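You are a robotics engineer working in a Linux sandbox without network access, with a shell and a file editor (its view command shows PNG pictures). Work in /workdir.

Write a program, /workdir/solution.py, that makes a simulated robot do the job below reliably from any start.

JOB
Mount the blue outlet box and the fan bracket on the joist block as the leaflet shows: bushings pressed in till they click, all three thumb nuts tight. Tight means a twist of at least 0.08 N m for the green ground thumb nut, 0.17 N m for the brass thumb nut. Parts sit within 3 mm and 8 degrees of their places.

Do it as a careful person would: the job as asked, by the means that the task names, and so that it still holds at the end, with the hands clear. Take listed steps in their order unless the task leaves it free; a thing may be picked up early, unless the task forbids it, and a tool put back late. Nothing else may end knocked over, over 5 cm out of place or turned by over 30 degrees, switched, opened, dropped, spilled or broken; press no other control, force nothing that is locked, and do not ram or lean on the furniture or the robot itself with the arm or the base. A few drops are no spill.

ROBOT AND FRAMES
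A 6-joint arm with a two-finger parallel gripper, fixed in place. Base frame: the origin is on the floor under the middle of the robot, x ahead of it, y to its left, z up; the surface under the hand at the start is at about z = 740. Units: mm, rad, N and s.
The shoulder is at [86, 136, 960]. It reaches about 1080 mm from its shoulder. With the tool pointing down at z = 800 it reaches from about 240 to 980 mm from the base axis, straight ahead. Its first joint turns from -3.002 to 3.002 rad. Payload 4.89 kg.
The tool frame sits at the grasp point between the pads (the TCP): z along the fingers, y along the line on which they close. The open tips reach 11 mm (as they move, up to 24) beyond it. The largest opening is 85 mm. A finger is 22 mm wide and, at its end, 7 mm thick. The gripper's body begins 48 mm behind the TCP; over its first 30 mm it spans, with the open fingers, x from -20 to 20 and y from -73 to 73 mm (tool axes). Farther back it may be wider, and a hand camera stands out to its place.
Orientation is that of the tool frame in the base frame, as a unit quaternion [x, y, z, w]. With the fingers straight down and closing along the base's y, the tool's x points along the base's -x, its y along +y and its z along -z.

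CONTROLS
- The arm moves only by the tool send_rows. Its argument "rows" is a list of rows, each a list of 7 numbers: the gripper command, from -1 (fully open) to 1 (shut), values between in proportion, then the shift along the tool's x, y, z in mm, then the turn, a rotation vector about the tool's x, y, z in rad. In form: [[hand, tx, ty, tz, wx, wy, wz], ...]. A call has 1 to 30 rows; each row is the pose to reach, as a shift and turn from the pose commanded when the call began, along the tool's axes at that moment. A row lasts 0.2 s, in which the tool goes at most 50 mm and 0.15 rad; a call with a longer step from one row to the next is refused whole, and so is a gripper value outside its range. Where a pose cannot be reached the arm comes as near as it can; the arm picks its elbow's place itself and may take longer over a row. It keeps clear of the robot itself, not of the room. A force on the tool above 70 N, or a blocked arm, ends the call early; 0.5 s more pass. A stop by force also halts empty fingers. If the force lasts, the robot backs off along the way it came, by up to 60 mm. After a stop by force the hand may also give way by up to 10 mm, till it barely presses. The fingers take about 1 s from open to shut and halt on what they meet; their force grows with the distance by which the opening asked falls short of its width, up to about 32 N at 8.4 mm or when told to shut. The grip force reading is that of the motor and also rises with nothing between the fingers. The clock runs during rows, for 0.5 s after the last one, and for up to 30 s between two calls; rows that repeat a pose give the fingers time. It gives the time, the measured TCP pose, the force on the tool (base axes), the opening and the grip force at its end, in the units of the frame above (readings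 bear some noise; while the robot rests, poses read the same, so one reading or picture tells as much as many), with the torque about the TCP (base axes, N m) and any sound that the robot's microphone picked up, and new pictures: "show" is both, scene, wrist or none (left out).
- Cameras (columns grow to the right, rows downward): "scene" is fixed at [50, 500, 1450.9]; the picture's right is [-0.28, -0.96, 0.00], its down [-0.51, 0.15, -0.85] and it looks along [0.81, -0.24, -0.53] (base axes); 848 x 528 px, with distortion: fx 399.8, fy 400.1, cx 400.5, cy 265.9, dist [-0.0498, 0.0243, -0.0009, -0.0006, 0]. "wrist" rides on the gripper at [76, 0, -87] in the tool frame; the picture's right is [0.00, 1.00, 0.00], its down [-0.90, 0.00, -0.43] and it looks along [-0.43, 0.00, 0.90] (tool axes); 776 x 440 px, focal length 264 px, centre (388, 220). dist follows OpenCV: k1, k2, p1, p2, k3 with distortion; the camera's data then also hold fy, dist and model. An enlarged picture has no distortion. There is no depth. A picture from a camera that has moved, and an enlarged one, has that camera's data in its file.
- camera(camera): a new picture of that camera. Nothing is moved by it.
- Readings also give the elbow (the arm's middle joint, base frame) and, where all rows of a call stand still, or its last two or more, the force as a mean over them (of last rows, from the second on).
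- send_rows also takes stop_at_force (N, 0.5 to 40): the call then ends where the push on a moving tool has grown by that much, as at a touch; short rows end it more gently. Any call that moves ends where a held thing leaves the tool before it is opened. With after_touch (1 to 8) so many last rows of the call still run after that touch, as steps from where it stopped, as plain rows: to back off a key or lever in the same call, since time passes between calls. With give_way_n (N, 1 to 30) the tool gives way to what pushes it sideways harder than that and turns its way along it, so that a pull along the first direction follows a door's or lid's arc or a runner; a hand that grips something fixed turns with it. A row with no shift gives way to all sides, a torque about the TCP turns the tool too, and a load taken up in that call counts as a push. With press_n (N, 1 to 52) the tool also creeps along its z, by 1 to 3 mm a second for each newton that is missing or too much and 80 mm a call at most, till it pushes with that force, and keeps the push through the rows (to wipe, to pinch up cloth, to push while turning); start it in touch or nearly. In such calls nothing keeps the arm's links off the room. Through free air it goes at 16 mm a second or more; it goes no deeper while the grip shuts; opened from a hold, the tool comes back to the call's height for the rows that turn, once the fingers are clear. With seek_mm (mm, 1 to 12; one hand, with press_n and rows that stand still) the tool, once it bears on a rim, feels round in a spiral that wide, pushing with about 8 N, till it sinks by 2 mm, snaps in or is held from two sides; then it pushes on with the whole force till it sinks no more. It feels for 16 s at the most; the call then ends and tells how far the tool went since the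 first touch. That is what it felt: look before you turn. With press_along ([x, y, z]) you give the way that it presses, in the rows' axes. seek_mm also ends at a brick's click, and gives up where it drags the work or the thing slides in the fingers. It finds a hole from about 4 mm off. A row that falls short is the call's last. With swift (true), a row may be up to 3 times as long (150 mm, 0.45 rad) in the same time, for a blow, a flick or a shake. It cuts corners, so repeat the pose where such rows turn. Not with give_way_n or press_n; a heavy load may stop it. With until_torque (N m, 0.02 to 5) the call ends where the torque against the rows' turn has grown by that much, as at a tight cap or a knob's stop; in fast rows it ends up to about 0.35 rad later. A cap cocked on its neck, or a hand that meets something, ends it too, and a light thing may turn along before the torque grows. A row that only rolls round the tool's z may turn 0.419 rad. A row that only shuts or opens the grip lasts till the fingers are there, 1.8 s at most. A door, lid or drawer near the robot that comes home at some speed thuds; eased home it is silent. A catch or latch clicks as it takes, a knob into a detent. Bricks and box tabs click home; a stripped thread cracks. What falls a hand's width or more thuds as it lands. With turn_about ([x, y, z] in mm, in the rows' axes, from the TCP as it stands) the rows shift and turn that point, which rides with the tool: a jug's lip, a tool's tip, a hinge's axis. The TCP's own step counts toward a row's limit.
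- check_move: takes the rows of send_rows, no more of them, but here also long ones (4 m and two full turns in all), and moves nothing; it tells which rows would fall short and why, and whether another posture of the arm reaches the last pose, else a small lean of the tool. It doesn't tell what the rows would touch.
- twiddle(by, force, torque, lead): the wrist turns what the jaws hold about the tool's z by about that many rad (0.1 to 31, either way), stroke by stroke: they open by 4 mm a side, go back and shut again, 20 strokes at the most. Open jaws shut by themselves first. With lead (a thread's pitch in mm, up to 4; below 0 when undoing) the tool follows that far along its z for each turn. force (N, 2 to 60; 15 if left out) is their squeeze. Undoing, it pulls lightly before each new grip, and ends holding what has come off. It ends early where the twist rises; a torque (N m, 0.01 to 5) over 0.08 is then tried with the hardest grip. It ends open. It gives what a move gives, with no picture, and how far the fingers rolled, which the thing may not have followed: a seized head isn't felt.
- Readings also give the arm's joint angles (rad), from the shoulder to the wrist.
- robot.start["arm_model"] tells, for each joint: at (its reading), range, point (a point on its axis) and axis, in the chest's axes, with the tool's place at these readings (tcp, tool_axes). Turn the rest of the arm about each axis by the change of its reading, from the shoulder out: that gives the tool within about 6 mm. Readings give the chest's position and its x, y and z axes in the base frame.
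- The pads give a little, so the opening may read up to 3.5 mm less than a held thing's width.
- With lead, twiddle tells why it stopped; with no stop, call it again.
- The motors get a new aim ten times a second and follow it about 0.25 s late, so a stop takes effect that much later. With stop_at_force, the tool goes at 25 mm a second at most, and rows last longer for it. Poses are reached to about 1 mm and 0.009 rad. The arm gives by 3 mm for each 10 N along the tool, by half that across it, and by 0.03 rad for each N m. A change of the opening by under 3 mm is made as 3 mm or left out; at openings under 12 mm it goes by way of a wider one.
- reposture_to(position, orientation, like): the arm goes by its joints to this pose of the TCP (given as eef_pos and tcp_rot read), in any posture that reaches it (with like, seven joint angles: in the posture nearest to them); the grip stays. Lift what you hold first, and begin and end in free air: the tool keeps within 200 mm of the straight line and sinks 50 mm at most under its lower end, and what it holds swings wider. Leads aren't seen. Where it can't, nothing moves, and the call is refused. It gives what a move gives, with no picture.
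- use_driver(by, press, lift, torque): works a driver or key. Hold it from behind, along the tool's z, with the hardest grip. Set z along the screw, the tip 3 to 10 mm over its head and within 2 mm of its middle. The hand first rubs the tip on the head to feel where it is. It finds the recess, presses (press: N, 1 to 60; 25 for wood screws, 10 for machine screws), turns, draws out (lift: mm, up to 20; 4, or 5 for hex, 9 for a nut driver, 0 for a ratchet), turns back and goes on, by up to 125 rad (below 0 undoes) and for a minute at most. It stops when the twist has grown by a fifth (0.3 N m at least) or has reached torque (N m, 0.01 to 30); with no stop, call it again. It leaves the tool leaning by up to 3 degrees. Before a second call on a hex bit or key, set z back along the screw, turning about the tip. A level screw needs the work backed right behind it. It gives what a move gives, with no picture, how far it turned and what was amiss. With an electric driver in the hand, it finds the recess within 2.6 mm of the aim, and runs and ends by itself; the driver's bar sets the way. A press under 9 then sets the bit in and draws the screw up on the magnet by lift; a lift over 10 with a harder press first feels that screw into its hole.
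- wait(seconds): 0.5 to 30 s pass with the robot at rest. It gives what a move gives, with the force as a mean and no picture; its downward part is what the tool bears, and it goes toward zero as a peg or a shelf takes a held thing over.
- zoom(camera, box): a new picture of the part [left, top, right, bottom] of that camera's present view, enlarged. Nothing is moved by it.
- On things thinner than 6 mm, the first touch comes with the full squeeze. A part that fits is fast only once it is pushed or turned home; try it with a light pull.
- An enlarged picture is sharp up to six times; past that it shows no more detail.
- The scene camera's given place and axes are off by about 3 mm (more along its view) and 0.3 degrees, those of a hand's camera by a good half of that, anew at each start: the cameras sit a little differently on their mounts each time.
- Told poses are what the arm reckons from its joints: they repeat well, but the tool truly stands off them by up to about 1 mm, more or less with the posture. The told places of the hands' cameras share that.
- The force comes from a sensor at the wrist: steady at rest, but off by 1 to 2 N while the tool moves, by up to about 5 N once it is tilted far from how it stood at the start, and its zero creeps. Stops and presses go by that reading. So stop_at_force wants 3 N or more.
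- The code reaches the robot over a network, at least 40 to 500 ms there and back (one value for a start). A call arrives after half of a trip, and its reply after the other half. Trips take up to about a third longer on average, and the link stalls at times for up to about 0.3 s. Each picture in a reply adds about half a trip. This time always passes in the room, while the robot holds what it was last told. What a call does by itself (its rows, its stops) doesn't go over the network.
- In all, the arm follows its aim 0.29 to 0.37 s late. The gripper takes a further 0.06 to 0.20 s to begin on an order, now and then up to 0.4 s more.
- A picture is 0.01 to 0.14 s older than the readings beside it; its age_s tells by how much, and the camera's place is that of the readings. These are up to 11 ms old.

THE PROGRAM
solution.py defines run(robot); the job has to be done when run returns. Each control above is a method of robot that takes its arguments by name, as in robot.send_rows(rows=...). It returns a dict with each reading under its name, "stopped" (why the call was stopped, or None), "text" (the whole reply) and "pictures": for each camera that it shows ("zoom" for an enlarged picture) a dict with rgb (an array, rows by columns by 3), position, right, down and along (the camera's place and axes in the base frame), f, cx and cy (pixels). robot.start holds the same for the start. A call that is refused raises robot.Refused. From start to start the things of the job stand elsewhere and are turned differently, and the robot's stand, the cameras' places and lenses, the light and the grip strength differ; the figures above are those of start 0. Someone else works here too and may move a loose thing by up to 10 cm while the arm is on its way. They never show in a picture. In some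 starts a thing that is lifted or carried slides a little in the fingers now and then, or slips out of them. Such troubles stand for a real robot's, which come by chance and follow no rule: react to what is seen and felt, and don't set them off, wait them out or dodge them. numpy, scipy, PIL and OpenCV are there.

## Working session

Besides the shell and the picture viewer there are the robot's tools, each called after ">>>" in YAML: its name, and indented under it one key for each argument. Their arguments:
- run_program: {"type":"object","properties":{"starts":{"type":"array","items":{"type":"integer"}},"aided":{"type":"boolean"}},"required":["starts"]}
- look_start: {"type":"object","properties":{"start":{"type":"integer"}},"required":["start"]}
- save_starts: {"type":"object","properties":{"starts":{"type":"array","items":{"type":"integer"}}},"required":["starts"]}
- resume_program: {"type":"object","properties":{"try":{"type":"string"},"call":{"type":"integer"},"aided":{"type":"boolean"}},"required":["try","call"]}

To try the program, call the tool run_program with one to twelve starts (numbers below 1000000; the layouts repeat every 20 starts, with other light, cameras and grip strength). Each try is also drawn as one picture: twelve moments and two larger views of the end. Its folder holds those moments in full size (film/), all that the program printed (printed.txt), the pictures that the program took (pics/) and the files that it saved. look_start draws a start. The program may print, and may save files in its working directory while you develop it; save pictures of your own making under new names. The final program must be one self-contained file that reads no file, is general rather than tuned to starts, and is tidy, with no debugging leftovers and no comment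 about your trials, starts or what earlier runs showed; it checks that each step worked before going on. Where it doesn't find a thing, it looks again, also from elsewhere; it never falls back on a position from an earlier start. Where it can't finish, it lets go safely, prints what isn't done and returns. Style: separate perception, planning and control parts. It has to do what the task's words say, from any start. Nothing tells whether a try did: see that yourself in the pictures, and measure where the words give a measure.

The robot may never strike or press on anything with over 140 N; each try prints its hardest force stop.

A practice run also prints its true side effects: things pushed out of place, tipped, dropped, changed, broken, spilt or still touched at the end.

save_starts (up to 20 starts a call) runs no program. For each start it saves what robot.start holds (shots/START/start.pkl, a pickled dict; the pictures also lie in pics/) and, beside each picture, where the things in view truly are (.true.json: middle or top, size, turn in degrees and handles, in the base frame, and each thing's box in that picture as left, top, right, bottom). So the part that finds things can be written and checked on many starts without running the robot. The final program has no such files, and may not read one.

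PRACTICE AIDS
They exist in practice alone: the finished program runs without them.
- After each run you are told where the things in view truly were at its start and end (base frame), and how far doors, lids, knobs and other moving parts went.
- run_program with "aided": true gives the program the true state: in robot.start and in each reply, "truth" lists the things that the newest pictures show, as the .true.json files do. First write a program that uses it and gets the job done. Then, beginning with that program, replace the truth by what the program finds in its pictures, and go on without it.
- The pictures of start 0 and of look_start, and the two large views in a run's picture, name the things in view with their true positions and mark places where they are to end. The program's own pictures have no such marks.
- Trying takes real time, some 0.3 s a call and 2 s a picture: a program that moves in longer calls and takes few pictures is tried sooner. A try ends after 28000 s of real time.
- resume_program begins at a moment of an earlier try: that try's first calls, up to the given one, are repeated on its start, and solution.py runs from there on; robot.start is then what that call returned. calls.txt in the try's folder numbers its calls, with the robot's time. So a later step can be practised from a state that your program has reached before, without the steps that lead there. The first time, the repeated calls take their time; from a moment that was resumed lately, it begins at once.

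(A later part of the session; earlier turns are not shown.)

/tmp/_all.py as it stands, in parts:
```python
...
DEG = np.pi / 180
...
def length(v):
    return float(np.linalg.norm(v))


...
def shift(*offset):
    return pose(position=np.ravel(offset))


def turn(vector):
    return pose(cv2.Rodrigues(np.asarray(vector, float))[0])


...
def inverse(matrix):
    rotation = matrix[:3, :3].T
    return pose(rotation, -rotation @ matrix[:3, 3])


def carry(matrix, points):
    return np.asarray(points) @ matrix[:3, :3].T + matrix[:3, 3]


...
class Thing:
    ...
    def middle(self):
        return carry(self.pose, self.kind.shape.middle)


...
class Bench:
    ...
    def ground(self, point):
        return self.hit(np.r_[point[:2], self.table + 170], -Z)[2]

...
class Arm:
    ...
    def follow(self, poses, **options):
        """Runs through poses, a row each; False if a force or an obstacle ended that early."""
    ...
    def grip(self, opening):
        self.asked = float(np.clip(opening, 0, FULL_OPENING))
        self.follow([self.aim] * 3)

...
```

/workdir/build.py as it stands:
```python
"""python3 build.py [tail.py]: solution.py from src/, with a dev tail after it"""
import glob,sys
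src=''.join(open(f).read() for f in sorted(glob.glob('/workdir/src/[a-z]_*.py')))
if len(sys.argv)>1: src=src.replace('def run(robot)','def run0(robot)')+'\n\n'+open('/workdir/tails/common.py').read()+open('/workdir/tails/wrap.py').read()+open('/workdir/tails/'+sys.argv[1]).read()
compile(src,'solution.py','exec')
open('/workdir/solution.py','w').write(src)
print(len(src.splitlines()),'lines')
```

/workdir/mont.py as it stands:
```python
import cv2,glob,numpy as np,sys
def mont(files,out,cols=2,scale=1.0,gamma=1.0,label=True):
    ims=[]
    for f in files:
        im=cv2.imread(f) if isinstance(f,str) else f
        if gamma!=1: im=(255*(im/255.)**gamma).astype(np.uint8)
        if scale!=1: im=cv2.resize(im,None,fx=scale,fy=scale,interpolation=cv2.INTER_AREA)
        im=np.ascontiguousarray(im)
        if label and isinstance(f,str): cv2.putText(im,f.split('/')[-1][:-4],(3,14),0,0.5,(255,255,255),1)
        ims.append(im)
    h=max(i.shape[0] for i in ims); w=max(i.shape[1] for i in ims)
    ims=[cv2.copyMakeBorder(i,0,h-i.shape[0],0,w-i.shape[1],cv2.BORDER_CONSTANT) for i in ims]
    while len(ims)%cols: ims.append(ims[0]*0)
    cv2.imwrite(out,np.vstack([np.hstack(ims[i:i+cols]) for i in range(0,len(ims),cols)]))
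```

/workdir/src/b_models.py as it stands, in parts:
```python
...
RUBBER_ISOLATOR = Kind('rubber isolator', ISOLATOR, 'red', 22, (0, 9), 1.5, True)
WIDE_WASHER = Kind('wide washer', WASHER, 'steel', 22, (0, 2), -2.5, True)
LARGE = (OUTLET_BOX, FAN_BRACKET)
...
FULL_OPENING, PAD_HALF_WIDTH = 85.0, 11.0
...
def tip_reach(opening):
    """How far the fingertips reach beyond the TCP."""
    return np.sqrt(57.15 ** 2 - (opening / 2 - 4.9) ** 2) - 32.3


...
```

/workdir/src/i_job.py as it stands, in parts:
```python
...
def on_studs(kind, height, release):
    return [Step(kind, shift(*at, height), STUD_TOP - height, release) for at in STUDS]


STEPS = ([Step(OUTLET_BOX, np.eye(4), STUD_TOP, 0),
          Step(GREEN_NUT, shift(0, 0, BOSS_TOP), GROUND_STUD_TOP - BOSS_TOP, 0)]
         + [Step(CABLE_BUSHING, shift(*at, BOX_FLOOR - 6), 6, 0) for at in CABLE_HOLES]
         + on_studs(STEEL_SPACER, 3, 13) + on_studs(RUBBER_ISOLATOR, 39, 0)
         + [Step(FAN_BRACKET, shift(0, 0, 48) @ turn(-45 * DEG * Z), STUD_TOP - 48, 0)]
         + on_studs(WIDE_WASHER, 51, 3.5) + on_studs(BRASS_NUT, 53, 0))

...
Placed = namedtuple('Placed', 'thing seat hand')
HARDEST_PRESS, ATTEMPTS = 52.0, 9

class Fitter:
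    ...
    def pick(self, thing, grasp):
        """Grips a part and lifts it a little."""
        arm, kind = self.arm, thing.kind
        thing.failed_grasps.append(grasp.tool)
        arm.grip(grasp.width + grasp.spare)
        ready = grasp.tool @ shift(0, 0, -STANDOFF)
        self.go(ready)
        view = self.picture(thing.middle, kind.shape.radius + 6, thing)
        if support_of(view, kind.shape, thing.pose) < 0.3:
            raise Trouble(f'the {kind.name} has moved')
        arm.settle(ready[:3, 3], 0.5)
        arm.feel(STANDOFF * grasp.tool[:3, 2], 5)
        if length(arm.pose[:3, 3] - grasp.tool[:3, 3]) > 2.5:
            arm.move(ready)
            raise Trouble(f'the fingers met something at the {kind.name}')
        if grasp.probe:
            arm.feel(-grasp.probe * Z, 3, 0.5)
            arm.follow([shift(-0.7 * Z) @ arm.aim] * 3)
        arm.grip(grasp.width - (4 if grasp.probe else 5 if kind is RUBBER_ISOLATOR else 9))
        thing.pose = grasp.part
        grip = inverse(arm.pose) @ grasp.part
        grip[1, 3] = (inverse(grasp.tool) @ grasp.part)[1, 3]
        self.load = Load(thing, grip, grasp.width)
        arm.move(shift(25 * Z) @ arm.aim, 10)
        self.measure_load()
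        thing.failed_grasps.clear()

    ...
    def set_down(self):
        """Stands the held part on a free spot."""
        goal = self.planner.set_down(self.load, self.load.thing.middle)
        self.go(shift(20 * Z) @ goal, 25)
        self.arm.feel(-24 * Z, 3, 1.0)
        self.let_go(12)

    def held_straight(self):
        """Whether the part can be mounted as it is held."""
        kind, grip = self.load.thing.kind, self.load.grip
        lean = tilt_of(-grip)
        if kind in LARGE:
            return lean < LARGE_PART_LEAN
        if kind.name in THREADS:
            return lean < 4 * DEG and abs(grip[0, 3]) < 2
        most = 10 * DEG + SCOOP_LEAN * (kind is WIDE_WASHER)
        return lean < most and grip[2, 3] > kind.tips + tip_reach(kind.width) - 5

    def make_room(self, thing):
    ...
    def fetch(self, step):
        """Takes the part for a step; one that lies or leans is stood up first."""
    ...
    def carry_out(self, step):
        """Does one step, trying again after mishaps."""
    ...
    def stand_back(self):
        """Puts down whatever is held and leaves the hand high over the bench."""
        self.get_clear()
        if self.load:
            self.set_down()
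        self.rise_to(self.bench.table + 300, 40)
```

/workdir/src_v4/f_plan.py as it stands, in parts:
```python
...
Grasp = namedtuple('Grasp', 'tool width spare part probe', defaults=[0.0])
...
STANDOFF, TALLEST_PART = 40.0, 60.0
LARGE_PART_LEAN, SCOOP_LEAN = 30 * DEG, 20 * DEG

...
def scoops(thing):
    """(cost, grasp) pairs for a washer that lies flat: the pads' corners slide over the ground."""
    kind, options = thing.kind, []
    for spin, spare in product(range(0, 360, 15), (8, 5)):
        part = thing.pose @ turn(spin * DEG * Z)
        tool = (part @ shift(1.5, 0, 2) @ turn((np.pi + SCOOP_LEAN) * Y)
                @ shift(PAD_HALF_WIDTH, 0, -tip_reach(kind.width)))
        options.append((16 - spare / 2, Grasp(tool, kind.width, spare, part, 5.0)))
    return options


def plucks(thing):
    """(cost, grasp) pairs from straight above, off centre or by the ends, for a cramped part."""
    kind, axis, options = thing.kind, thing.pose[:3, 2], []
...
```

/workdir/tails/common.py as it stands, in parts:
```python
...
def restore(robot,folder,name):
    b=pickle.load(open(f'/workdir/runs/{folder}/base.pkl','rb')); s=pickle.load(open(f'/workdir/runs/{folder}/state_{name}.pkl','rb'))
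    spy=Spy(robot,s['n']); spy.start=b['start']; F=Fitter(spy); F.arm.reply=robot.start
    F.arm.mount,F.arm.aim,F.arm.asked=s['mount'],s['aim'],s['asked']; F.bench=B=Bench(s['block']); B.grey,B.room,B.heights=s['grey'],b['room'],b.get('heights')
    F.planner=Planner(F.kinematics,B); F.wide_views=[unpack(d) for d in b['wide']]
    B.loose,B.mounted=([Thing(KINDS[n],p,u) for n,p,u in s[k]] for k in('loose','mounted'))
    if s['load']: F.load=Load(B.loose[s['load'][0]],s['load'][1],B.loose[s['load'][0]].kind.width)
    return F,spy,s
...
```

View /tmp/m.png

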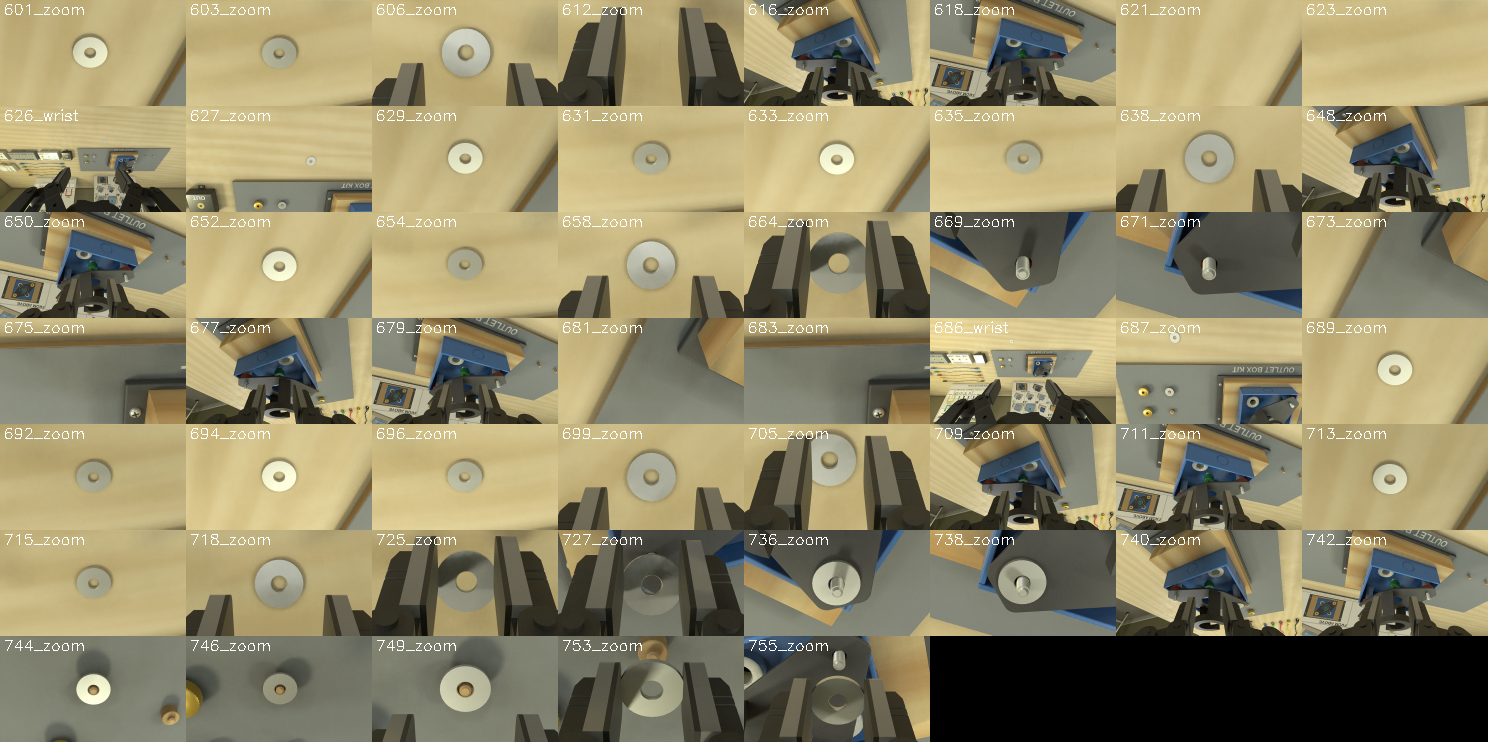

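```bash
cd /workdir && cp -r src src_v5 && python3 - <<'E'
import re
def sub(f,a,b):
    s=open(f).read(); assert s.count(a)==1,(f,a,s.count(a)); open(f,'w').write(s.replace(a,b))
sub('src/b_models.py',"22, (0, 2), -2.5, True)","22, (0, 2), -5, True)")
sub('src/i_job.py',"on_studs(WIDE_WASHER, 51, 3.5)","on_studs(WIDE_WASHER, 51, 6)")
sub('src/i_job.py',"HARDEST_PRESS, ATTEMPTS = 52.0, 9","HARDEST_PRESS, ATTEMPTS = 52.0, 12")
sub('src/f_plan.py',"LARGE_PART_LEAN, SCOOP_LEAN = 30 * DEG, 20 * DEG","LARGE_PART_LEAN, SCOOP_LEAN = 30 * DEG, 45 * DEG")
sub('src/f_plan.py','''    """(cost, grasp) pairs for a washer that lies flat: the pads' corners slide over the ground."""
    kind, options = thing.kind, []
    for spin, spare in product(range(0, 360, 15), (8, 5)):
        part = thing.pose @ turn(spin * DEG * Z)
        tool = (part @ shift(1.5, 0, 2) @ turn((np.pi + SCOOP_LEAN) * Y)
                @ shift(PAD_HALF_WIDTH, 0, -tip_reach(kind.width)))
        options.append((16 - spare / 2, Grasp(tool, kind.width, spare, part, 5.0)))
    return options
''','''    """(cost, grasp) pairs for a washer that lies flat: the pads' corners slide over the ground.

    The pads' ends would ride up on it, so the hand leans and takes it with their side edges.
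    """
    kind, options = thing.kind, []
    for spin, less, spare in product(range(0, 360, 15), (0, 12, 24), (8, 5)):
        part, lean = thing.pose @ turn(spin * DEG * Z), SCOOP_LEAN - less * DEG
        tool = (part @ shift(-2 * lean, 0, 2) @ turn((np.pi + lean) * Y)
                @ shift(PAD_HALF_WIDTH, 0, -tip_reach(kind.width)))
        options.append((16 + less / 2 - spare / 2, Grasp(tool, kind.width, spare, part, 5.0)))
    return options
''')
sub('src/i_job.py',"arm.follow([shift(-0.7 * Z) @ arm.aim] * 3)","arm.follow([shift(-0.3 * Z) @ arm.aim] * 3)")
sub('src/i_job.py','''        most = 10 * DEG + SCOOP_LEAN * (kind is WIDE_WASHER)
        return lean < most and grip[2, 3] > kind.tips + tip_reach(kind.width) - 5
''','''        corners = [(side * PAD_HALF_WIDTH, 0, tip_reach(kind.width)) for side in (-1, 1)]
        return (lean < 10 * DEG + SCOOP_LEAN * (kind is WIDE_WASHER)
                and carry(inverse(grip), corners)[:, 2].min() > kind.tips - 4)
''')
E
grep -n "\.tips" src/*.py; grep -n "def held_part" -A25 src/d_survey.py
cat > tails/res.py <<'E'

def run(robot):
    F,spy,s=restore(robot,'053_start231','step8'); spy.n=694; A=F.arm
    A.aim=A.pose; A.asked=A.opening
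    t=min((t for t in F.bench.loose if t.kind is WIDE_WASHER),key=lambda t:length(t.middle[:2]-(600,288)))
    t.pose=shift(550.6,355.8,748.0); F.bench.loose.remove(t); F.bench.loose.append(t)
    F.carry_out(STEPS[9])
    F.fetch(STEPS[10]); F.set_down()
    F.carry_out(STEPS[10])
    F.stand_back(); print('DONE')
E
python3 build.py res.py
```

```text
src/d_survey.py:422:    depths = np.arange(0, kind.band[1] - kind.tips + 1, 2.5)
src/f_plan.py:227:    return place @ shift(0, 0, kind.tips + tip_reach(kind.width)) @ turn(np.pi * Y)
src/f_plan.py:242:             Grasp(thing.pose @ hold @ shift(0, 0, kind.tips + 5) @ turn(lean * DEG * Y)
src/f_plan.py:243:                   @ straight_grasp(kind, shift(0, 0, -kind.tips - 5 + abs(lean) / 8)),
src/i_job.py:309:                and carry(inverse(grip), corners)[:, 2].min() > kind.tips - 4)
src/i_job.py:418:        self.reach_over(thread.tips + 1, opening)
src/i_job.py:419:        position = carry(self.placed.seat, (thread.tips + tip_reach(step.kind.width)) * Z)
420:def held_part(view, kind, grip):
421-    """The fit of a part in the fingers, in the tool frame; it may have slid between the pads."""
422-    depths = np.arange(0, kind.band[1] - kind.tips + 1, 2.5)
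423-    guesses = [shift(-depth * Z) @ view.tool @ grip for depth in depths]
424-    if kind in LARGE:
425-        fit = held_large_part(view, kind.shape, guesses)
426-    else:
427-        fit = held_small_part(view, kind, guesses, grip)
428-    return fit._replace(pose=inverse(view.tool) @ fit.pose)
429-
430-
431-def held_large_part(view, shape, guesses):
432-    """A large part shows well enough to be fitted freely."""
433-    fits = [fit_pose([view], shape, guess, 1.5) for guess in guesses]
434-    if max(fit.support for fit in fits) < 0.75:
435-        fits += search([view], shape, guesses, 6, view.tool[:3, 2])
436-    for _ in range(2):
437-        fits.append(refit([view], shape, max(fits, key=lambda fit: fit.merit).pose))
438-    return max(fits, key=lambda fit: fit.merit)
439-
440-
441-def held_small_part(view, kind, guesses, grip):
442-    """A small part stays midway between the pads, and seldom turns about the line between them."""
443-    shape, tool = kind.shape, view.tool
444-    fit = max((fit_pose([view], shape, guess, 1.5, (0.35, 0.2, 2, 0.01, 0.01, 0.01))
445-               for guess in guesses), key=lambda fit: fit.merit)
2414 lines
```

>>> resume_program:
  try: "053_start231"
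  call: 694

```text
start 231: the program ran to its end; ended at 2187 s after 79 calls; force stops 0; side effects: none; picture: runs/057_start231/film.png
truly, at the start (base frame, mm): blue outlet box middle [315.0, 629.0, 768.0], turned -45.0 degrees; steel spacer middle [143.0, 601.0, 767.0], turned -151.0 degrees; rubber isolator middle [470.0, 594.0, 749.0], turned 156.0 degrees; wide washer middle [600.0, 288.0, 759.0], turned -45.0 degrees; steel spacer middle [164.0, 469.0, 758.0], turned 85.0 degrees; rubber isolator middle [644.0, 169.0, 753.0], turned 25.0 degrees; wide washer middle [557.0, 246.0, 759.0], turned -45.0 degrees; ball seat bracket middle [655.0, 337.0, 774.0], turned -45.0 degrees; green ground thumb nut middle [177.0, 559.0, 756.0], turned -135.0 degrees; cable bushing middle [178.0, 684.0, 758.0], turned 65.0 degrees; brass thumb nut middle [646.0, 243.0, 756.0], turned 135.0 degrees; cable bushing middle [331.0, 797.0, 749.0], turned -112.0 degrees; brass thumb nut middle [603.0, 200.0, 756.0], turned 135.0 degrees; joist block middle [416.0, 430.0, 803.0], turned -45.0 degrees; grey kit board middle [433.0, 448.0, 751.0], turned -45.0 degrees
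truly, at the end (base frame, mm): blue outlet box middle [416.0, 431.0, 814.0], turned -44.0 degrees; steel spacer middle [357.0, 431.0, 816.0], turned -164.0 degrees; rubber isolator middle [356.0, 429.0, 838.0], turned 168.0 degrees; wide washer middle [475.0, 430.0, 847.0], turned 48.0 degrees; wide washer middle [356.0, 430.0, 847.0], turned 34.0 degrees; ball seat bracket middle [415.0, 431.0, 868.0], turned 0.0 degrees; green ground thumb nut middle [416.0, 431.0, 810.0], turned 82.0 degrees; cable bushing middle [417.0, 391.0, 801.0], turned 72.0 degrees; brass thumb nut middle [646.0, 243.0, 756.0], turned 135.0 degrees; cable bushing middle [416.0, 470.0, 801.0], turned -89.0 degrees; brass thumb nut middle [603.0, 200.0, 756.0], turned 135.0 degrees; joist block middle [416.0, 430.0, 803.0], turned -45.0 degrees; grey kit board middle [434.0, 448.0, 751.0], turned -45.0 degrees; outlet box leaflet middle [636.0, 664.0, 873.0], turned -43.0 degrees
0 at [557.34 359.69 775.49]
   [707] send_rows {'stop_at_force': 3} 10 p [557.6, 360.0, 773.2] F [0.6, -0.2, 0.6] T [-0.06, 0.03, -0.14] o 31.4 0.1 stopped in row 8: the force on the tool changed by as much as was asked; the commanded pose now lies on the ro
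  held 5 [-11.86  -0.    23.65] was [-12.32   0.    23.53] rot [-0.    0.02  0.  ] sup 0.91 free [-11.86  -0.    23.7 ] [0.01 1.03 0.  ] open 21.1
  held 6 [-11.72  -0.    23.47] was [-11.86  -0.    23.65] rot [ 0.    0.05 -0.  ] sup 0.93 free [-11.8    0.01  23.61] [ 0.43  1.42 -0.  ] open 21.1
  drift 7 [ 0.26 -0.87  0.  ] sup 0.68
  height 17.19 lateral [0.17 0.01]
  height 6.09 lateral [-0.03  0.01]
  check [8, 9] [0.01 0.07 0.42] T0.2 Y-0.0 sup 0.86 in block [ 41.57 -42.72  51.42]
## saved step9 at call 722, pics 9, t=2063.7
  inspect [10, 11] wide washer [556.5 246.  758.2] [556.48 245.97 757.24] T0.0 Y0.0 sure 0.75 hover 0.4 guesses [0, 0]
  grasp lean 0 tilt 0 facing 31 open 22.0+12 probe 0.0 at [556.48 245.97 776.77]
  held 12 [-0.1   0.01 19.23] was [-0.06  0.   19.35] rot [ 0.02  0.09 -0.  ] sup 0.83 free [-0.07  0.01 19.19] [ 0.1   0.21 -0.  ] open 20.8
  set_down 733
   [735] send_rows {'stop_at_force': 3} 24 p [478.6, 154.2, 763.7] F [0.0, 0.4, -0.2] T [-0.07, 0.02, 0.0] o 20.8 39.1 stopped in row 24: the force on the tool changed by as much as was asked; the commanded pose now lies on the r
  set down done 737
===== 10 wide washer real 194s
  block [13, 14] [-0.13  0.09  0.  ] T0.0 Y-0.1 sup 0.75 box [ 0.67 -0.23  0.9 ] T0.2 Y0.6
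  inspect [15, 16] wide washer [478.4 154.1 741. ] [478.41 154.08 740.01] T0.0 Y0.2 sure 0.75 hover 1.1 guesses [0, 0]
  grasp lean 45 tilt 45 facing 15 open 22.0+8 probe 5.0 at [486.12 156.17 767.13]
   [750] send_rows {'stop_at_force': 3} 10 p [486.0, 156.0, 764.3] F [0.6, -0.7, -0.2] T [-0.01, 0.07, -0.15] o 29.4 0.2 stopped in row 8: the force on the tool changed by as much as was asked; the commanded pose now lies on the ro
  held 17 [-12.58   0.04  23.22] was [-11.86   0.    22.98] rot [-0.01  0.07 -0.  ] sup 0.90 free [-12.5    0.04  23.16] [-0.2   1.08 -0.  ] open 20.8
  held 18 [-12.32   0.06  22.88] was [-12.58   0.04  23.22] rot [0.   0.06 0.  ] sup 0.88 free [-12.34   0.06  22.95] [0.11 1.57 0.  ] open 20.8
  drift 19 [-0. -0.  0.] sup 0.31
  height 16.10 lateral [-0.25  0.53]
  height 6.69 lateral [-0.02 -0.14]
  check [20, 21] [-0.11 -0.21  0.11] T0.1 Y0.1 sup 0.72 in block [-41.87  41.8   51.11]
## saved step10 at call 771, pics 22, t=2181.8
DONE
```

View /workdir/runs/057_start231/film.png

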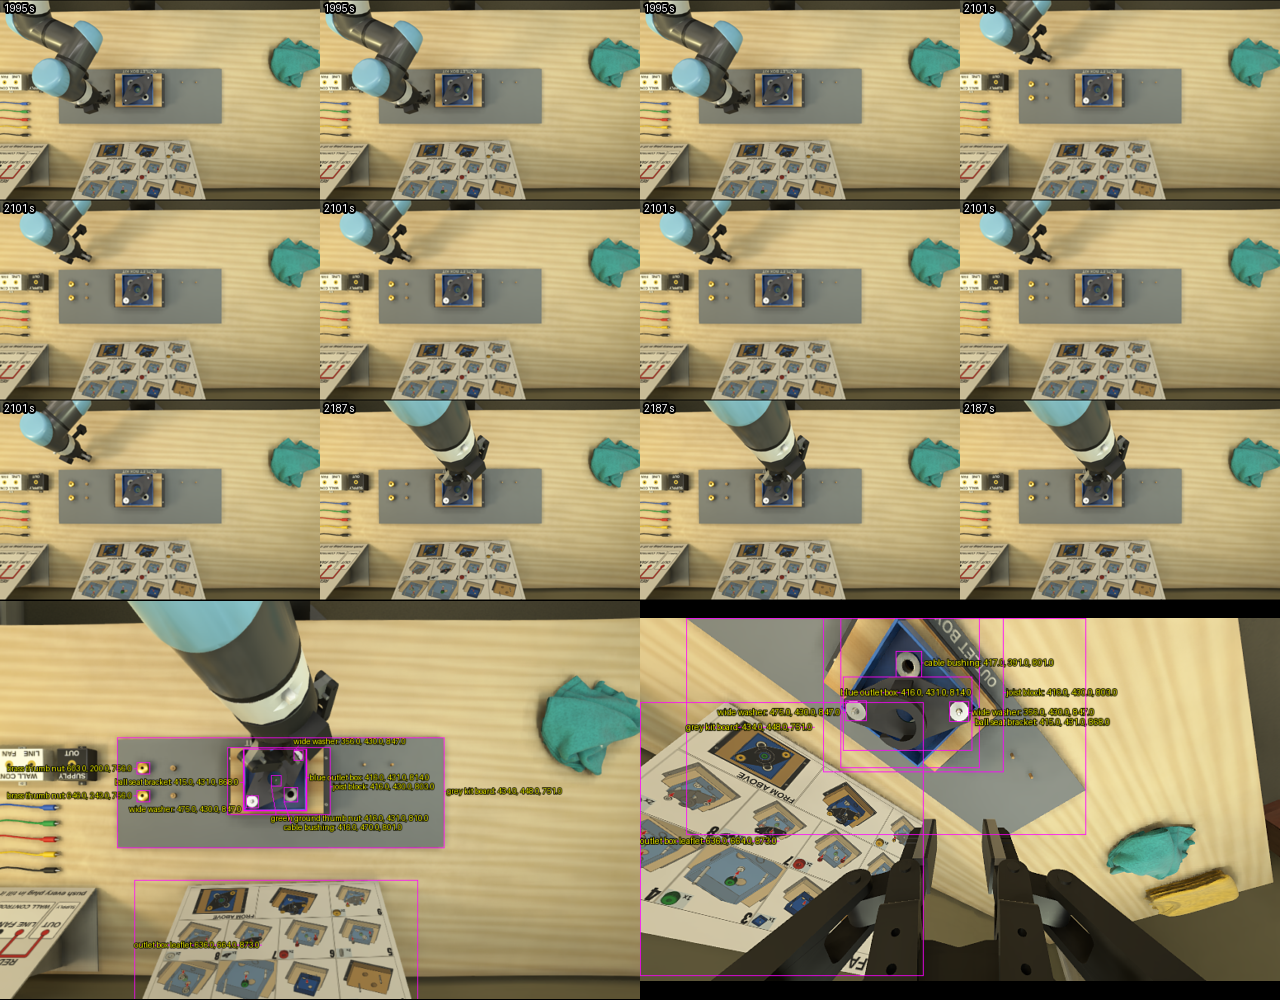

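```bash
cd /workdir && python3 build.py && cp solution.py final_v3.py && awk 'length>100' solution.py | wc -l && diff final_v2.py final_v3.py
```

```text
2284 lines
0
297c297
< WIDE_WASHER = Kind('wide washer', WASHER, 'steel', 22, (0, 2), -2.5, True)
---
> WIDE_WASHER = Kind('wide washer', WASHER, 'steel', 22, (0, 2), -5, True)
1267c1267
< LARGE_PART_LEAN, SCOOP_LEAN = 30 * DEG, 20 * DEG
---
> LARGE_PART_LEAN, SCOOP_LEAN = 30 * DEG, 45 * DEG
1552c1552,1555
<     """(cost, grasp) pairs for a washer that lies flat: the pads' corners slide over the ground."""
---
>     """(cost, grasp) pairs for a washer that lies flat: the pads' corners slide over the ground.
> 
>     The pads' ends would ride up on it, so the hand leans and takes it with their side edges.
>     """
1554,1556c1557,1559
<     for spin, spare in product(range(0, 360, 15), (8, 5)):
<         part = thing.pose @ turn(spin * DEG * Z)
<         tool = (part @ shift(1.5, 0, 2) @ turn((np.pi + SCOOP_LEAN) * Y)
---
>     for spin, less, spare in product(range(0, 360, 15), (0, 12, 24), (8, 5)):
>         part, lean = thing.pose @ turn(spin * DEG * Z), SCOOP_LEAN - less * DEG
>         tool = (part @ shift(-2 * lean, 0, 2) @ turn((np.pi + lean) * Y)
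1558c1561
<         options.append((16 - spare / 2, Grasp(tool, kind.width, spare, part, 5.0)))
---
>         options.append((16 + less / 2 - spare / 2, Grasp(tool, kind.width, spare, part, 5.0)))
1744c1747
<          + on_studs(WIDE_WASHER, 51, 3.5) + on_studs(BRASS_NUT, 53, 0))
---
>          + on_studs(WIDE_WASHER, 51, 6) + on_studs(BRASS_NUT, 53, 0))
1754c1757
< HARDEST_PRESS, ATTEMPTS = 52.0, 9
---
> HARDEST_PRESS, ATTEMPTS = 52.0, 12
1979c1982
<             arm.follow([shift(-0.7 * Z) @ arm.aim] * 3)
---
>             arm.follow([shift(-0.3 * Z) @ arm.aim] * 3)
2028,2029c2031,2033
<         most = 10 * DEG + SCOOP_LEAN * (kind is WIDE_WASHER)
<         return lean < most and grip[2, 3] > kind.tips + tip_reach(kind.width) - 5
---
>         corners = [(side * PAD_HALF_WIDTH, 0, tip_reach(kind.width)) for side in (-1, 1)]
>         return (lean < 10 * DEG + SCOOP_LEAN * (kind is WIDE_WASHER)
>                 and carry(inverse(grip), corners)[:, 2].min() > kind.tips - 4)
```

>>> run_program:
  starts: [249,251,253,257]
  aided: false

```text
start 249: the program ran to its end; ended at 1955 s after 599 calls; force stops 0; side effects: none; picture: runs/058_start249/film.png
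truly, at the start (base frame, mm): blue outlet box middle [841.0, -174.0, 768.0], turned -135.0 degrees; steel spacer middle [1013.0, -71.0, 758.0], turned -113.0 degrees; rubber isolator middle [381.0, -616.0, 744.0], turned 145.0 degrees; wide washer middle [501.0, -458.0, 759.0], turned -135.0 degrees; steel spacer middle [580.0, -164.0, 747.0], turned 48.0 degrees; rubber isolator middle [460.0, -207.0, 744.0], turned -25.0 degrees; wide washer middle [458.0, -416.0, 759.0], turned -135.0 degrees; ball seat bracket middle [326.0, -302.0, 765.0], turned -127.0 degrees; green ground thumb nut middle [856.0, -283.0, 748.0], turned -136.0 degrees; cable bushing middle [701.0, -98.0, 758.0], turned 34.0 degrees; brass thumb nut middle [455.0, -504.0, 756.0], turned 45.0 degrees; cable bushing middle [1007.0, 16.0, 749.0], turned -56.0 degrees; brass thumb nut middle [412.0, -462.0, 756.0], turned 45.0 degrees; joist block middle [642.0, -274.0, 803.0], turned -135.0 degrees; grey kit board middle [660.0, -292.0, 751.0], turned -135.0 degrees
truly, at the end (base frame, mm): blue outlet box middle [643.0, -274.0, 814.0], turned -134.0 degrees; steel spacer middle [642.0, -215.0, 816.0], turned -146.0 degrees; wide washer middle [643.0, -333.0, 847.0], turned -153.0 degrees; steel spacer middle [643.0, -333.0, 816.0], turned 41.0 degrees; wide washer middle [642.0, -215.0, 847.0], turned -165.0 degrees; ball seat bracket middle [642.0, -274.0, 868.0], turned -90.0 degrees; green ground thumb nut middle [643.0, -274.0, 810.0], turned -124.0 degrees; brass thumb nut middle [642.0, -334.0, 855.0], turned 19.0 degrees; cable bushing middle [603.0, -275.0, 801.0], turned -51.0 degrees; brass thumb nut middle [642.0, -215.0, 855.0], turned 34.0 degrees; joist block middle [642.0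, -274.0, 803.0], turned -135.0 degrees; grey kit board middle [660.0, -292.0, 751.0], turned -135.0 degrees; outlet box leaflet middle [826.0, -516.0, 873.0], turned -140.0 degrees
All parts are mounted; the bushings have clicked and the nuts are tight.

start 251: the program ran to its end; ended at 1779 s after 581 calls; force stops 0; side effects: none; picture: runs/058_start251/film.png
truly, at the start (base frame, mm): blue outlet box middle [315.0, 629.0, 768.0], turned -45.0 degrees; steel spacer middle [143.0, 601.0, 767.0], turned -151.0 degrees; rubber isolator middle [470.0, 594.0, 749.0], turned 156.0 degrees; wide washer middle [600.0, 288.0, 759.0], turned -45.0 degrees; steel spacer middle [164.0, 469.0, 758.0], turned 85.0 degrees; rubber isolator middle [644.0, 169.0, 753.0], turned 25.0 degrees; wide washer middle [557.0, 246.0, 759.0], turned -45.0 degrees; ball seat bracket middle [655.0, 337.0, 774.0], turned -45.0 degrees; green ground thumb nut middle [177.0, 559.0, 756.0], turned -135.0 degrees; cable bushing middle [178.0, 684.0, 758.0], turned 65.0 degrees; brass thumb nut middle [646.0, 243.0, 756.0], turned 135.0 degrees; cable bushing middle [331.0, 797.0, 749.0], turned -112.0 degrees; brass thumb nut middle [603.0, 200.0, 756.0], turned 135.0 degrees
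truly, at the end (base frame, mm): blue outlet box middle [417.0, 430.0, 814.0], turned -44.0 degrees; steel spacer middle [357.0, 430.0, 816.0], turned -168.0 degrees; wide washer middle [475.0, 430.0, 847.0], turned -44.0 degrees; wide washer middle [356.0, 430.0, 847.0], turned -41.0 degrees; ball seat bracket middle [416.0, 430.0, 868.0], turned 0.0 degrees; green ground thumb nut middle [417.0, 430.0, 810.0], turned -159.0 degrees; cable bushing middle [416.0, 470.0, 801.0], turned 76.0 degrees; brass thumb nut middle [475.0, 430.0, 855.0], turned 125.0 degrees; cable bushing middle [417.0, 391.0, 801.0], turned -93.0 degrees; brass thumb nut middle [357.0, 430.0, 855.0], turned 128.0 degrees; joist block middle [416.0, 430.0, 803.0], turned -45.0 degrees; grey kit board middle [433.0, 448.0, 751.0], turned -45.0 degrees; outlet box leaflet middle [636.0, 664.0, 873.0], turned -43.0 degrees
Trying again: the green ground thumb nut has moved.
All parts are mounted; the bushings have clicked and the nuts are tight.

start 253: the program ran to its end; ended at 1682 s after 555 calls; force stops 0; side effects: none; picture: runs/058_start253/film.png
truly, at the start (base frame, mm): blue outlet box middle [632.0, -79.0, 768.0], turned -132.0 degrees; steel spacer middle [502.0, -108.0, 767.0], turned 104.0 degrees; rubber isolator middle [417.0, -407.0, 744.0], turned 18.0 degrees; wide washer middle [578.0, -520.0, 759.0], turned -90.0 degrees; steel spacer middle [768.0, -51.0, 758.0], turned 92.0 degrees; rubber isolator middle [478.0, -638.0, 753.0], turned -37.0 degrees; ball seat bracket middle [715.0, -590.0, 772.0], turned -144.0 degrees; green ground thumb nut middle [381.0, -114.0, 748.0], turned -43.0 degrees; cable bushing middle [508.0, 37.0,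 758.0], turned -72.0 degrees; brass thumb nut middle [578.0, -585.0, 756.0], turned 90.0 degrees; cable bushing middle [373.0, -46.0, 749.0], turned -177.0 degrees; brass thumb nut middle [518.0, -585.0, 756.0], turned 90.0 degrees; joist block middle [548.0, -290.0, 803.0], turned -90.0 degrees; grey kit board middle [573.0, -290.0, 751.0], turned -90.0 degrees; outlet box leaflet middle [845.0, -291.0, 873.0], turned -88.0 degrees
truly, at the end (base frame, mm): blue outlet box middle [548.0, -290.0, 814.0], turned -88.0 degrees; steel spacer middle [507.0, -248.0, 816.0], turned 73.0 degrees; wide washer middle [590.0, -332.0, 847.0], turned -59.0 degrees; wide washer middle [507.0, -248.0, 847.0], turned -51.0 degrees; ball seat bracket middle [549.0, -290.0, 868.0], turned -45.0 degrees; green ground thumb nut middle [548.0, -290.0, 810.0], turned -56.0 degrees; cable bushing middle [575.0, -261.0, 801.0], turned 156.0 degrees; brass thumb nut middle [590.0, -332.0, 855.0], turned 87.0 degrees; cable bushing middle [521.0, -319.0, 801.0], turned -124.0 degrees; brass thumb nut middle [506.0, -248.0, 855.0], turned 94.0 degrees; joist block middle [548.0, -290.0, 803.0], turned -90.0 degrees; grey kit board middle [573.0, -290.0, 751.0], turned -90.0 degrees; outlet box leaflet middle [845.0, -291.0, 873.0], turned -88.0 degrees
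Trying again: the brass thumb nut has moved.
All parts are mounted; the bushings have clicked and the nuts are tight.

start 257: the program ran to its end; ended at 2153 s after 616 calls; force stops 0; side effects: none; picture: runs/058_start257/film.png
truly, at the start (base frame, mm): blue outlet box middle [618.0, -28.0, 768.0], turned -90.0 degrees; steel spacer middle [536.0, -82.0, 767.0], turned -170.0 degrees; rubber isolator middle [698.0, -343.0, 751.0], turned 5.0 degrees; wide washer middle [578.0, -470.0, 759.0], turned -90.0 degrees; steel spacer middle [832.0, 9.0, 758.0], turned 61.0 degrees; rubber isolator middle [700.0, -555.0, 750.0], turned -37.0 degrees; wide washer middle [518.0, -470.0, 759.0], turned -90.0 degrees; ball seat bracket middle [522.0, -614.0, 772.0], turned -10.0 degrees; green ground thumb nut middle [509.0, 162.0, 748.0], turned -67.0 degrees; cable bushing middle [712.0, 212.0, 749.0], turned 32.0 degrees; brass thumb nut middle [578.0, -535.0, 756.0], turned 90.0 degrees; cable bushing middle [435.0, -29.0, 754.0], turned 90.0 degrees; brass thumb nut middle [518.0, -535.0, 756.0], turned 90.0 degrees; joist block middle [548.0, -240.0, 803.0], turned -90.0 degrees; grey kit board middle [573.0, -240.0, 751.0], turned -90.0 degrees
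truly, at the end (base frame, mm): blue outlet box middle [549.0, -240.0, 814.0], turned -88.0 degrees; steel spacer middle [507.0, -198.0, 816.0], turned -145.0 degrees; wide washer middle [591.0, -282.0, 847.0], turned -77.0 degrees; steel spacer middle [591.0, -282.0, 816.0], turned 123.0 degrees; wide washer middle [506.0, -197.0, 847.0], turned -49.0 degrees; ball seat bracket middle [549.0, -239.0, 868.0], turned -45.0 degrees; green ground thumb nut middle [549.0, -240.0, 810.0], turned -117.0 degrees; cable bushing middle [521.0, -268.0, 801.0], turned 58.0 degrees; brass thumb nut middle [591.0, -282.0, 855.0], turned 86.0 degrees; cable bushing middle [576.0, -211.0, 801.0], turned 125.0 degrees; brass thumb nut middle [506.0, -198.0, 855.0], turned 109.0 degrees; joist block middle [549.0, -240.0, 803.0], turned -90.0 degrees; grey kit board middle [573.0, -240.0, 751.0], turned -90.0 degrees; outlet box leaflet middle [851.0, -258.0, 873.0], turned -94.0 degrees
Trying again: the brass thumb nut has moved.
All parts are mounted; the bushings have clicked and the nuts are tight.
```

```bash
cd /workdir; cmp solution.py final_v3.py
```

```text
(no output)
```

>>> run_program:
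  starts: [260,264,267,274]
  aided: false

```text
start 260: the program ran to its end; ended at 1887 s after 537 calls; force stops 0; side effects: none; picture: runs/059_start260/film.png
truly, at the start (base frame, mm): blue outlet box middle [507.0, 129.0, 767.0], turned 61.0 degrees; steel spacer middle [789.0, 45.0, 758.0], turned 123.0 degrees; rubber isolator middle [667.0, -656.0, 744.0], turned -35.0 degrees; wide washer middle [628.0, -470.0, 759.0], turned -90.0 degrees; steel spacer middle [522.0, -51.0, 767.0], turned -66.0 degrees; rubber isolator middle [411.0, -477.0, 744.0], turned 60.0 degrees; wide washer middle [568.0, -470.0, 759.0], turned -90.0 degrees; ball seat bracket middle [760.0, -517.0, 772.0], turned 15.0 degrees; green ground thumb nut middle [640.0, 178.0, 748.0], turned 108.0 degrees; cable bushing middle [723.0, -190.0, 758.0], turned 106.0 degrees; brass thumb nut middle [628.0, -535.0, 756.0], turned 90.0 degrees; cable bushing middle [776.0, 118.0, 749.0], turned 58.0 degrees; brass thumb nut middle [568.0, -535.0, 756.0], turned 90.0 degrees
truly, at the end (base frame, mm): blue outlet box middle [598.0, -239.0, 814.0], turned 92.0 degrees; wide washer middle [639.0, -282.0, 847.0], turned -58.0 degrees; steel spacer middle [556.0, -198.0, 816.0], turned -98.0 degrees; rubber isolator middle [555.0, -197.0, 838.0], turned 95.0 degrees; wide washer middle [556.0, -198.0, 847.0], turned -55.0 degrees; ball seat bracket middle [598.0, -239.0, 868.0], turned -45.0 degrees; green ground thumb nut middle [598.0, -239.0, 810.0], turned 87.0 degrees; brass thumb nut middle [640.0, -281.0, 855.0], turned 93.0 degrees; cable bushing middle [571.0, -268.0, 801.0], turned -91.0 degrees; brass thumb nut middle [556.0, -197.0, 855.0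], turned 103.0 degrees; joist block middle [598.0, -239.0, 803.0], turned -90.0 degrees; grey kit board middle [623.0, -240.0, 751.0], turned -90.0 degrees; outlet box leaflet middle [897.0, -213.0, 873.0], turned -87.0 degrees
All parts are mounted; the bushings have clicked and the nuts are tight.

start 264: the program ran to its end; ended at 2070 s after 635 calls; force stops 0; side effects: none; picture: runs/059_start264/film.png
truly, at the start (base frame, mm): blue outlet box middle [703.0, 64.0, 768.0], turned 92.0 degrees; steel spacer middle [482.0, -270.0, 747.0], turned -93.0 degrees; rubber isolator middle [735.0, -95.0, 753.0], turned -173.0 degrees; wide washer middle [628.0, -420.0, 759.0], turned -90.0 degrees; steel spacer middle [568.0, 106.0, 767.0], turned -151.0 degrees; rubber isolator middle [702.0, -312.0, 753.0], turned -36.0 degrees; wide washer middle [568.0, -420.0, 759.0], turned -90.0 degrees; ball seat bracket middle [701.0, -425.0, 774.0], turned -90.0 degrees; green ground thumb nut middle [595.0, 187.0, 749.0], turned 177.0 degrees; cable bushing middle [764.0, 237.0, 749.0], turned 119.0 degrees; brass thumb nut middle [628.0, -485.0, 756.0], turned 90.0 degrees; cable bushing middle [533.0, 206.0, 749.0], turned 27.0 degrees; brass thumb nut middle [568.0, -485.0, 756.0], turned 90.0 degrees; teal t-shirt middle [480.0, 480.0, 762.0], its own corners (two of the hem, then the upper outer ends) [[429.0, 457.0, 743.0], [484.0, 486.0, 742.0], [512.0, 418.0, 741.0], [436.0, 595.0, 741.0]], the middle of its top edge [525.0, 515.0, 742.0], 22% lying open
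truly, at the end (base frame, mm): blue outlet box middle [599.0, -191.0, 814.0], turned 91.0 degrees; wide washer middle [642.0, -232.0, 847.0], turned -62.0 degrees; steel spacer middle [558.0, -148.0, 816.0], turned 179.0 degrees; wide washer middle [557.0, -149.0, 847.0], turned -57.0 degrees; ball seat bracket middle [600.0, -191.0, 868.0], turned -45.0 degrees; green ground thumb nut middle [599.0, -191.0, 810.0], turned 177.0 degrees; cable bushing middle [627.0, -162.0, 801.0], turned 143.0 degrees; brass thumb nut middle [641.0, -233.0, 855.0], turned 135.0 degrees; cable bushing middle [572.0, -219.0, 801.0], turned 54.0 degrees; brass thumb nut middle [557.0, -149.0, 855.0], turned 103.0 degrees; joist block middle [599.0, -191.0, 803.0], turned -90.0 degrees; grey kit board middle [623.0, -190.0, 751.0], turned -90.0 degrees; outlet box leaflet middle [907.0, -209.0, 873.0], turned -93.0 degrees
Trying again: the move was cut short: stopped in row 7: the held thing left the tool; the commanded pose is now the measured one.
Trying again: the move was cut short: stopped in row 6: the held thing left the tool; the commanded pose is now the measured one.
All parts are mounted; the bushings have clicked and the nuts are tight.

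start 267: the program ran to its end; ended at 1883 s after 578 calls; force stops 0; side effects: none; picture: runs/059_start267/film.png
truly, at the start (base frame, mm): blue outlet box middle [585.0, 181.0, 764.0], turned -29.0 degrees; steel spacer middle [721.0, 125.0, 758.0], turned -158.0 degrees; rubber isolator middle [486.0, -429.0, 753.0], turned -111.0 degrees; wide washer middle [578.0, -470.0, 759.0], turned -90.0 degrees; steel spacer middle [454.0, -214.0, 767.0], turned 24.0 degrees; rubber isolator middle [401.0, -358.0, 744.0], turned -28.0 degrees; wide washer middle [518.0, -470.0, 759.0], turned -90.0 degrees; ball seat bracket middle [701.0, -537.0, 773.0], turned 39.0 degrees; green ground thumb nut middle [341.0, -33.0, 748.0], turned -38.0 degrees; cable bushing middle [485.0, -99.0, 758.0], turned 74.0 degrees; brass thumb nut middle [578.0, -535.0, 756.0], turned 90.0 degrees; cable bushing middle [632.0, 64.0, 758.0], turned 168.0 degrees; brass thumb nut middle [518.0, -535.0, 756.0], turned 90.0 degrees
truly, at the end (base frame, mm): blue outlet box middle [549.0, -241.0, 814.0], turned -89.0 degrees; steel spacer middle [507.0, -198.0, 816.0], turned 179.0 degrees; wide washer middle [591.0, -282.0, 847.0], turned -71.0 degrees; steel spacer middle [591.0, -282.0, 816.0], turned 13.0 degrees; wide washer middle [507.0, -198.0, 847.0], turned -66.0 degrees; ball seat bracket middle [549.0, -240.0, 868.0], turned -45.0 degrees; green ground thumb nut middle [549.0, -241.0, 810.0], turned -66.0 degrees; cable bushing middle [521.0, -269.0, 801.0], turned 7.0 degrees; brass thumb nut middle [591.0, -282.0, 855.0], turned 98.0 degrees; cable bushing middle [576.0, -212.0, 801.0], turned 31.0 degrees; brass thumb nut middle [507.0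, -198.0, 855.0], turned 105.0 degrees; joist block middle [549.0, -240.0, 803.0], turned -90.0 degrees; grey kit board middle [573.0, -240.0, 751.0], turned -90.0 degrees; outlet box leaflet middle [833.0, -207.0, 873.0], turned -96.0 degrees
Trying again: the steel spacer does not sit right.
Trying again: the steel spacer does not sit right.
All parts are mounted; the bushings have clicked and the nuts are tight.

start 274: the program ran to its end; ended at 1843 s after 557 calls; force stops 0; side effects: none; picture: runs/059_start274/film.png
truly, at the start (base frame, mm): blue outlet box middle [624.0, -16.0, 768.0], turned -175.0 degrees; steel spacer middle [506.0, 182.0, 758.0], turned 75.0 degrees; rubber isolator middle [440.0, -264.0, 744.0], turned -11.0 degrees; wide washer middle [578.0, -470.0, 759.0], turned -90.0 degrees; steel spacer middle [437.0, -204.0, 758.0], turned 83.0 degrees; rubber isolator middle [460.0, -479.0, 753.0], turned 85.0 degrees; wide washer middle [518.0, -470.0, 759.0], turned -90.0 degrees; ball seat bracket middle [685.0, -512.0, 774.0], turned 171.0 degrees; green ground thumb nut middle [560.0, 99.0, 756.0], turned 116.0 degrees; cable bushing middle [679.0, 116.0, 758.0], turned -103.0 degrees; brass thumb nut middle [578.0, -535.0, 756.0], turned 90.0 degrees; cable bushing middle [471.0, 80.0, 758.0], turned 63.0 degrees; brass thumb nut middle [518.0, -535.0, 756.0], turned 90.0 degrees; joist block middle [548.0, -240.0, 803.0], turned -90.0 degrees; grey kit board middle [573.0, -240.0, 751.0], turned -90.0 degrees; outlet box leaflet middle [839.0, -219.0, 873.0], turned -85.0 degrees
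truly, at the end (base frame, mm): blue outlet box middle [548.0, -240.0, 814.0], turned 91.0 degrees; steel spacer middle [506.0, -198.0, 816.0], turned 30.0 degrees; wide washer middle [590.0, -281.0, 847.0], turned -56.0 degrees; rubber isolator middle [506.0, -198.0, 838.0], turned 132.0 degrees; wide washer middle [506.0, -198.0, 847.0], turned -72.0 degrees; ball seat bracket middle [548.0, -240.0, 868.0], turned -45.0 degrees; green ground thumb nut middle [548.0, -240.0, 810.0], turned 82.0 degrees; cable bushing middle [575.0, -211.0, 801.0], turned -65.0 degrees; brass thumb nut middle [590.0, -281.0, 855.0], turned 93.0 degrees; cable bushing middle [521.0, -268.0, 801.0], turned 99.0 degrees; brass thumb nut middle [506.0, -198.0, 855.0], turned 111.0 degrees; joist block middle [548.0, -240.0, 803.0], turned -90.0 degrees; grey kit board middle [573.0, -240.0, 751.0], turned -90.0 degrees; outlet box leaflet middle [839.0, -219.0, 873.0], turned -85.0 degrees
All parts are mounted; the bushings have clicked and the nuts are tight.
```

```bash
cd /workdir; python3 - <<'E'
import glob
from mont import mont
fs=[f for f in sorted(glob.glob('runs/059_start267/pics/*.png')) if 270<=int(f.split('/')[-1][:3])<=400]
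mont(fs[:56],'/tmp/m.png',8,0.24,0.8)
E
```

```text
(no output)
```

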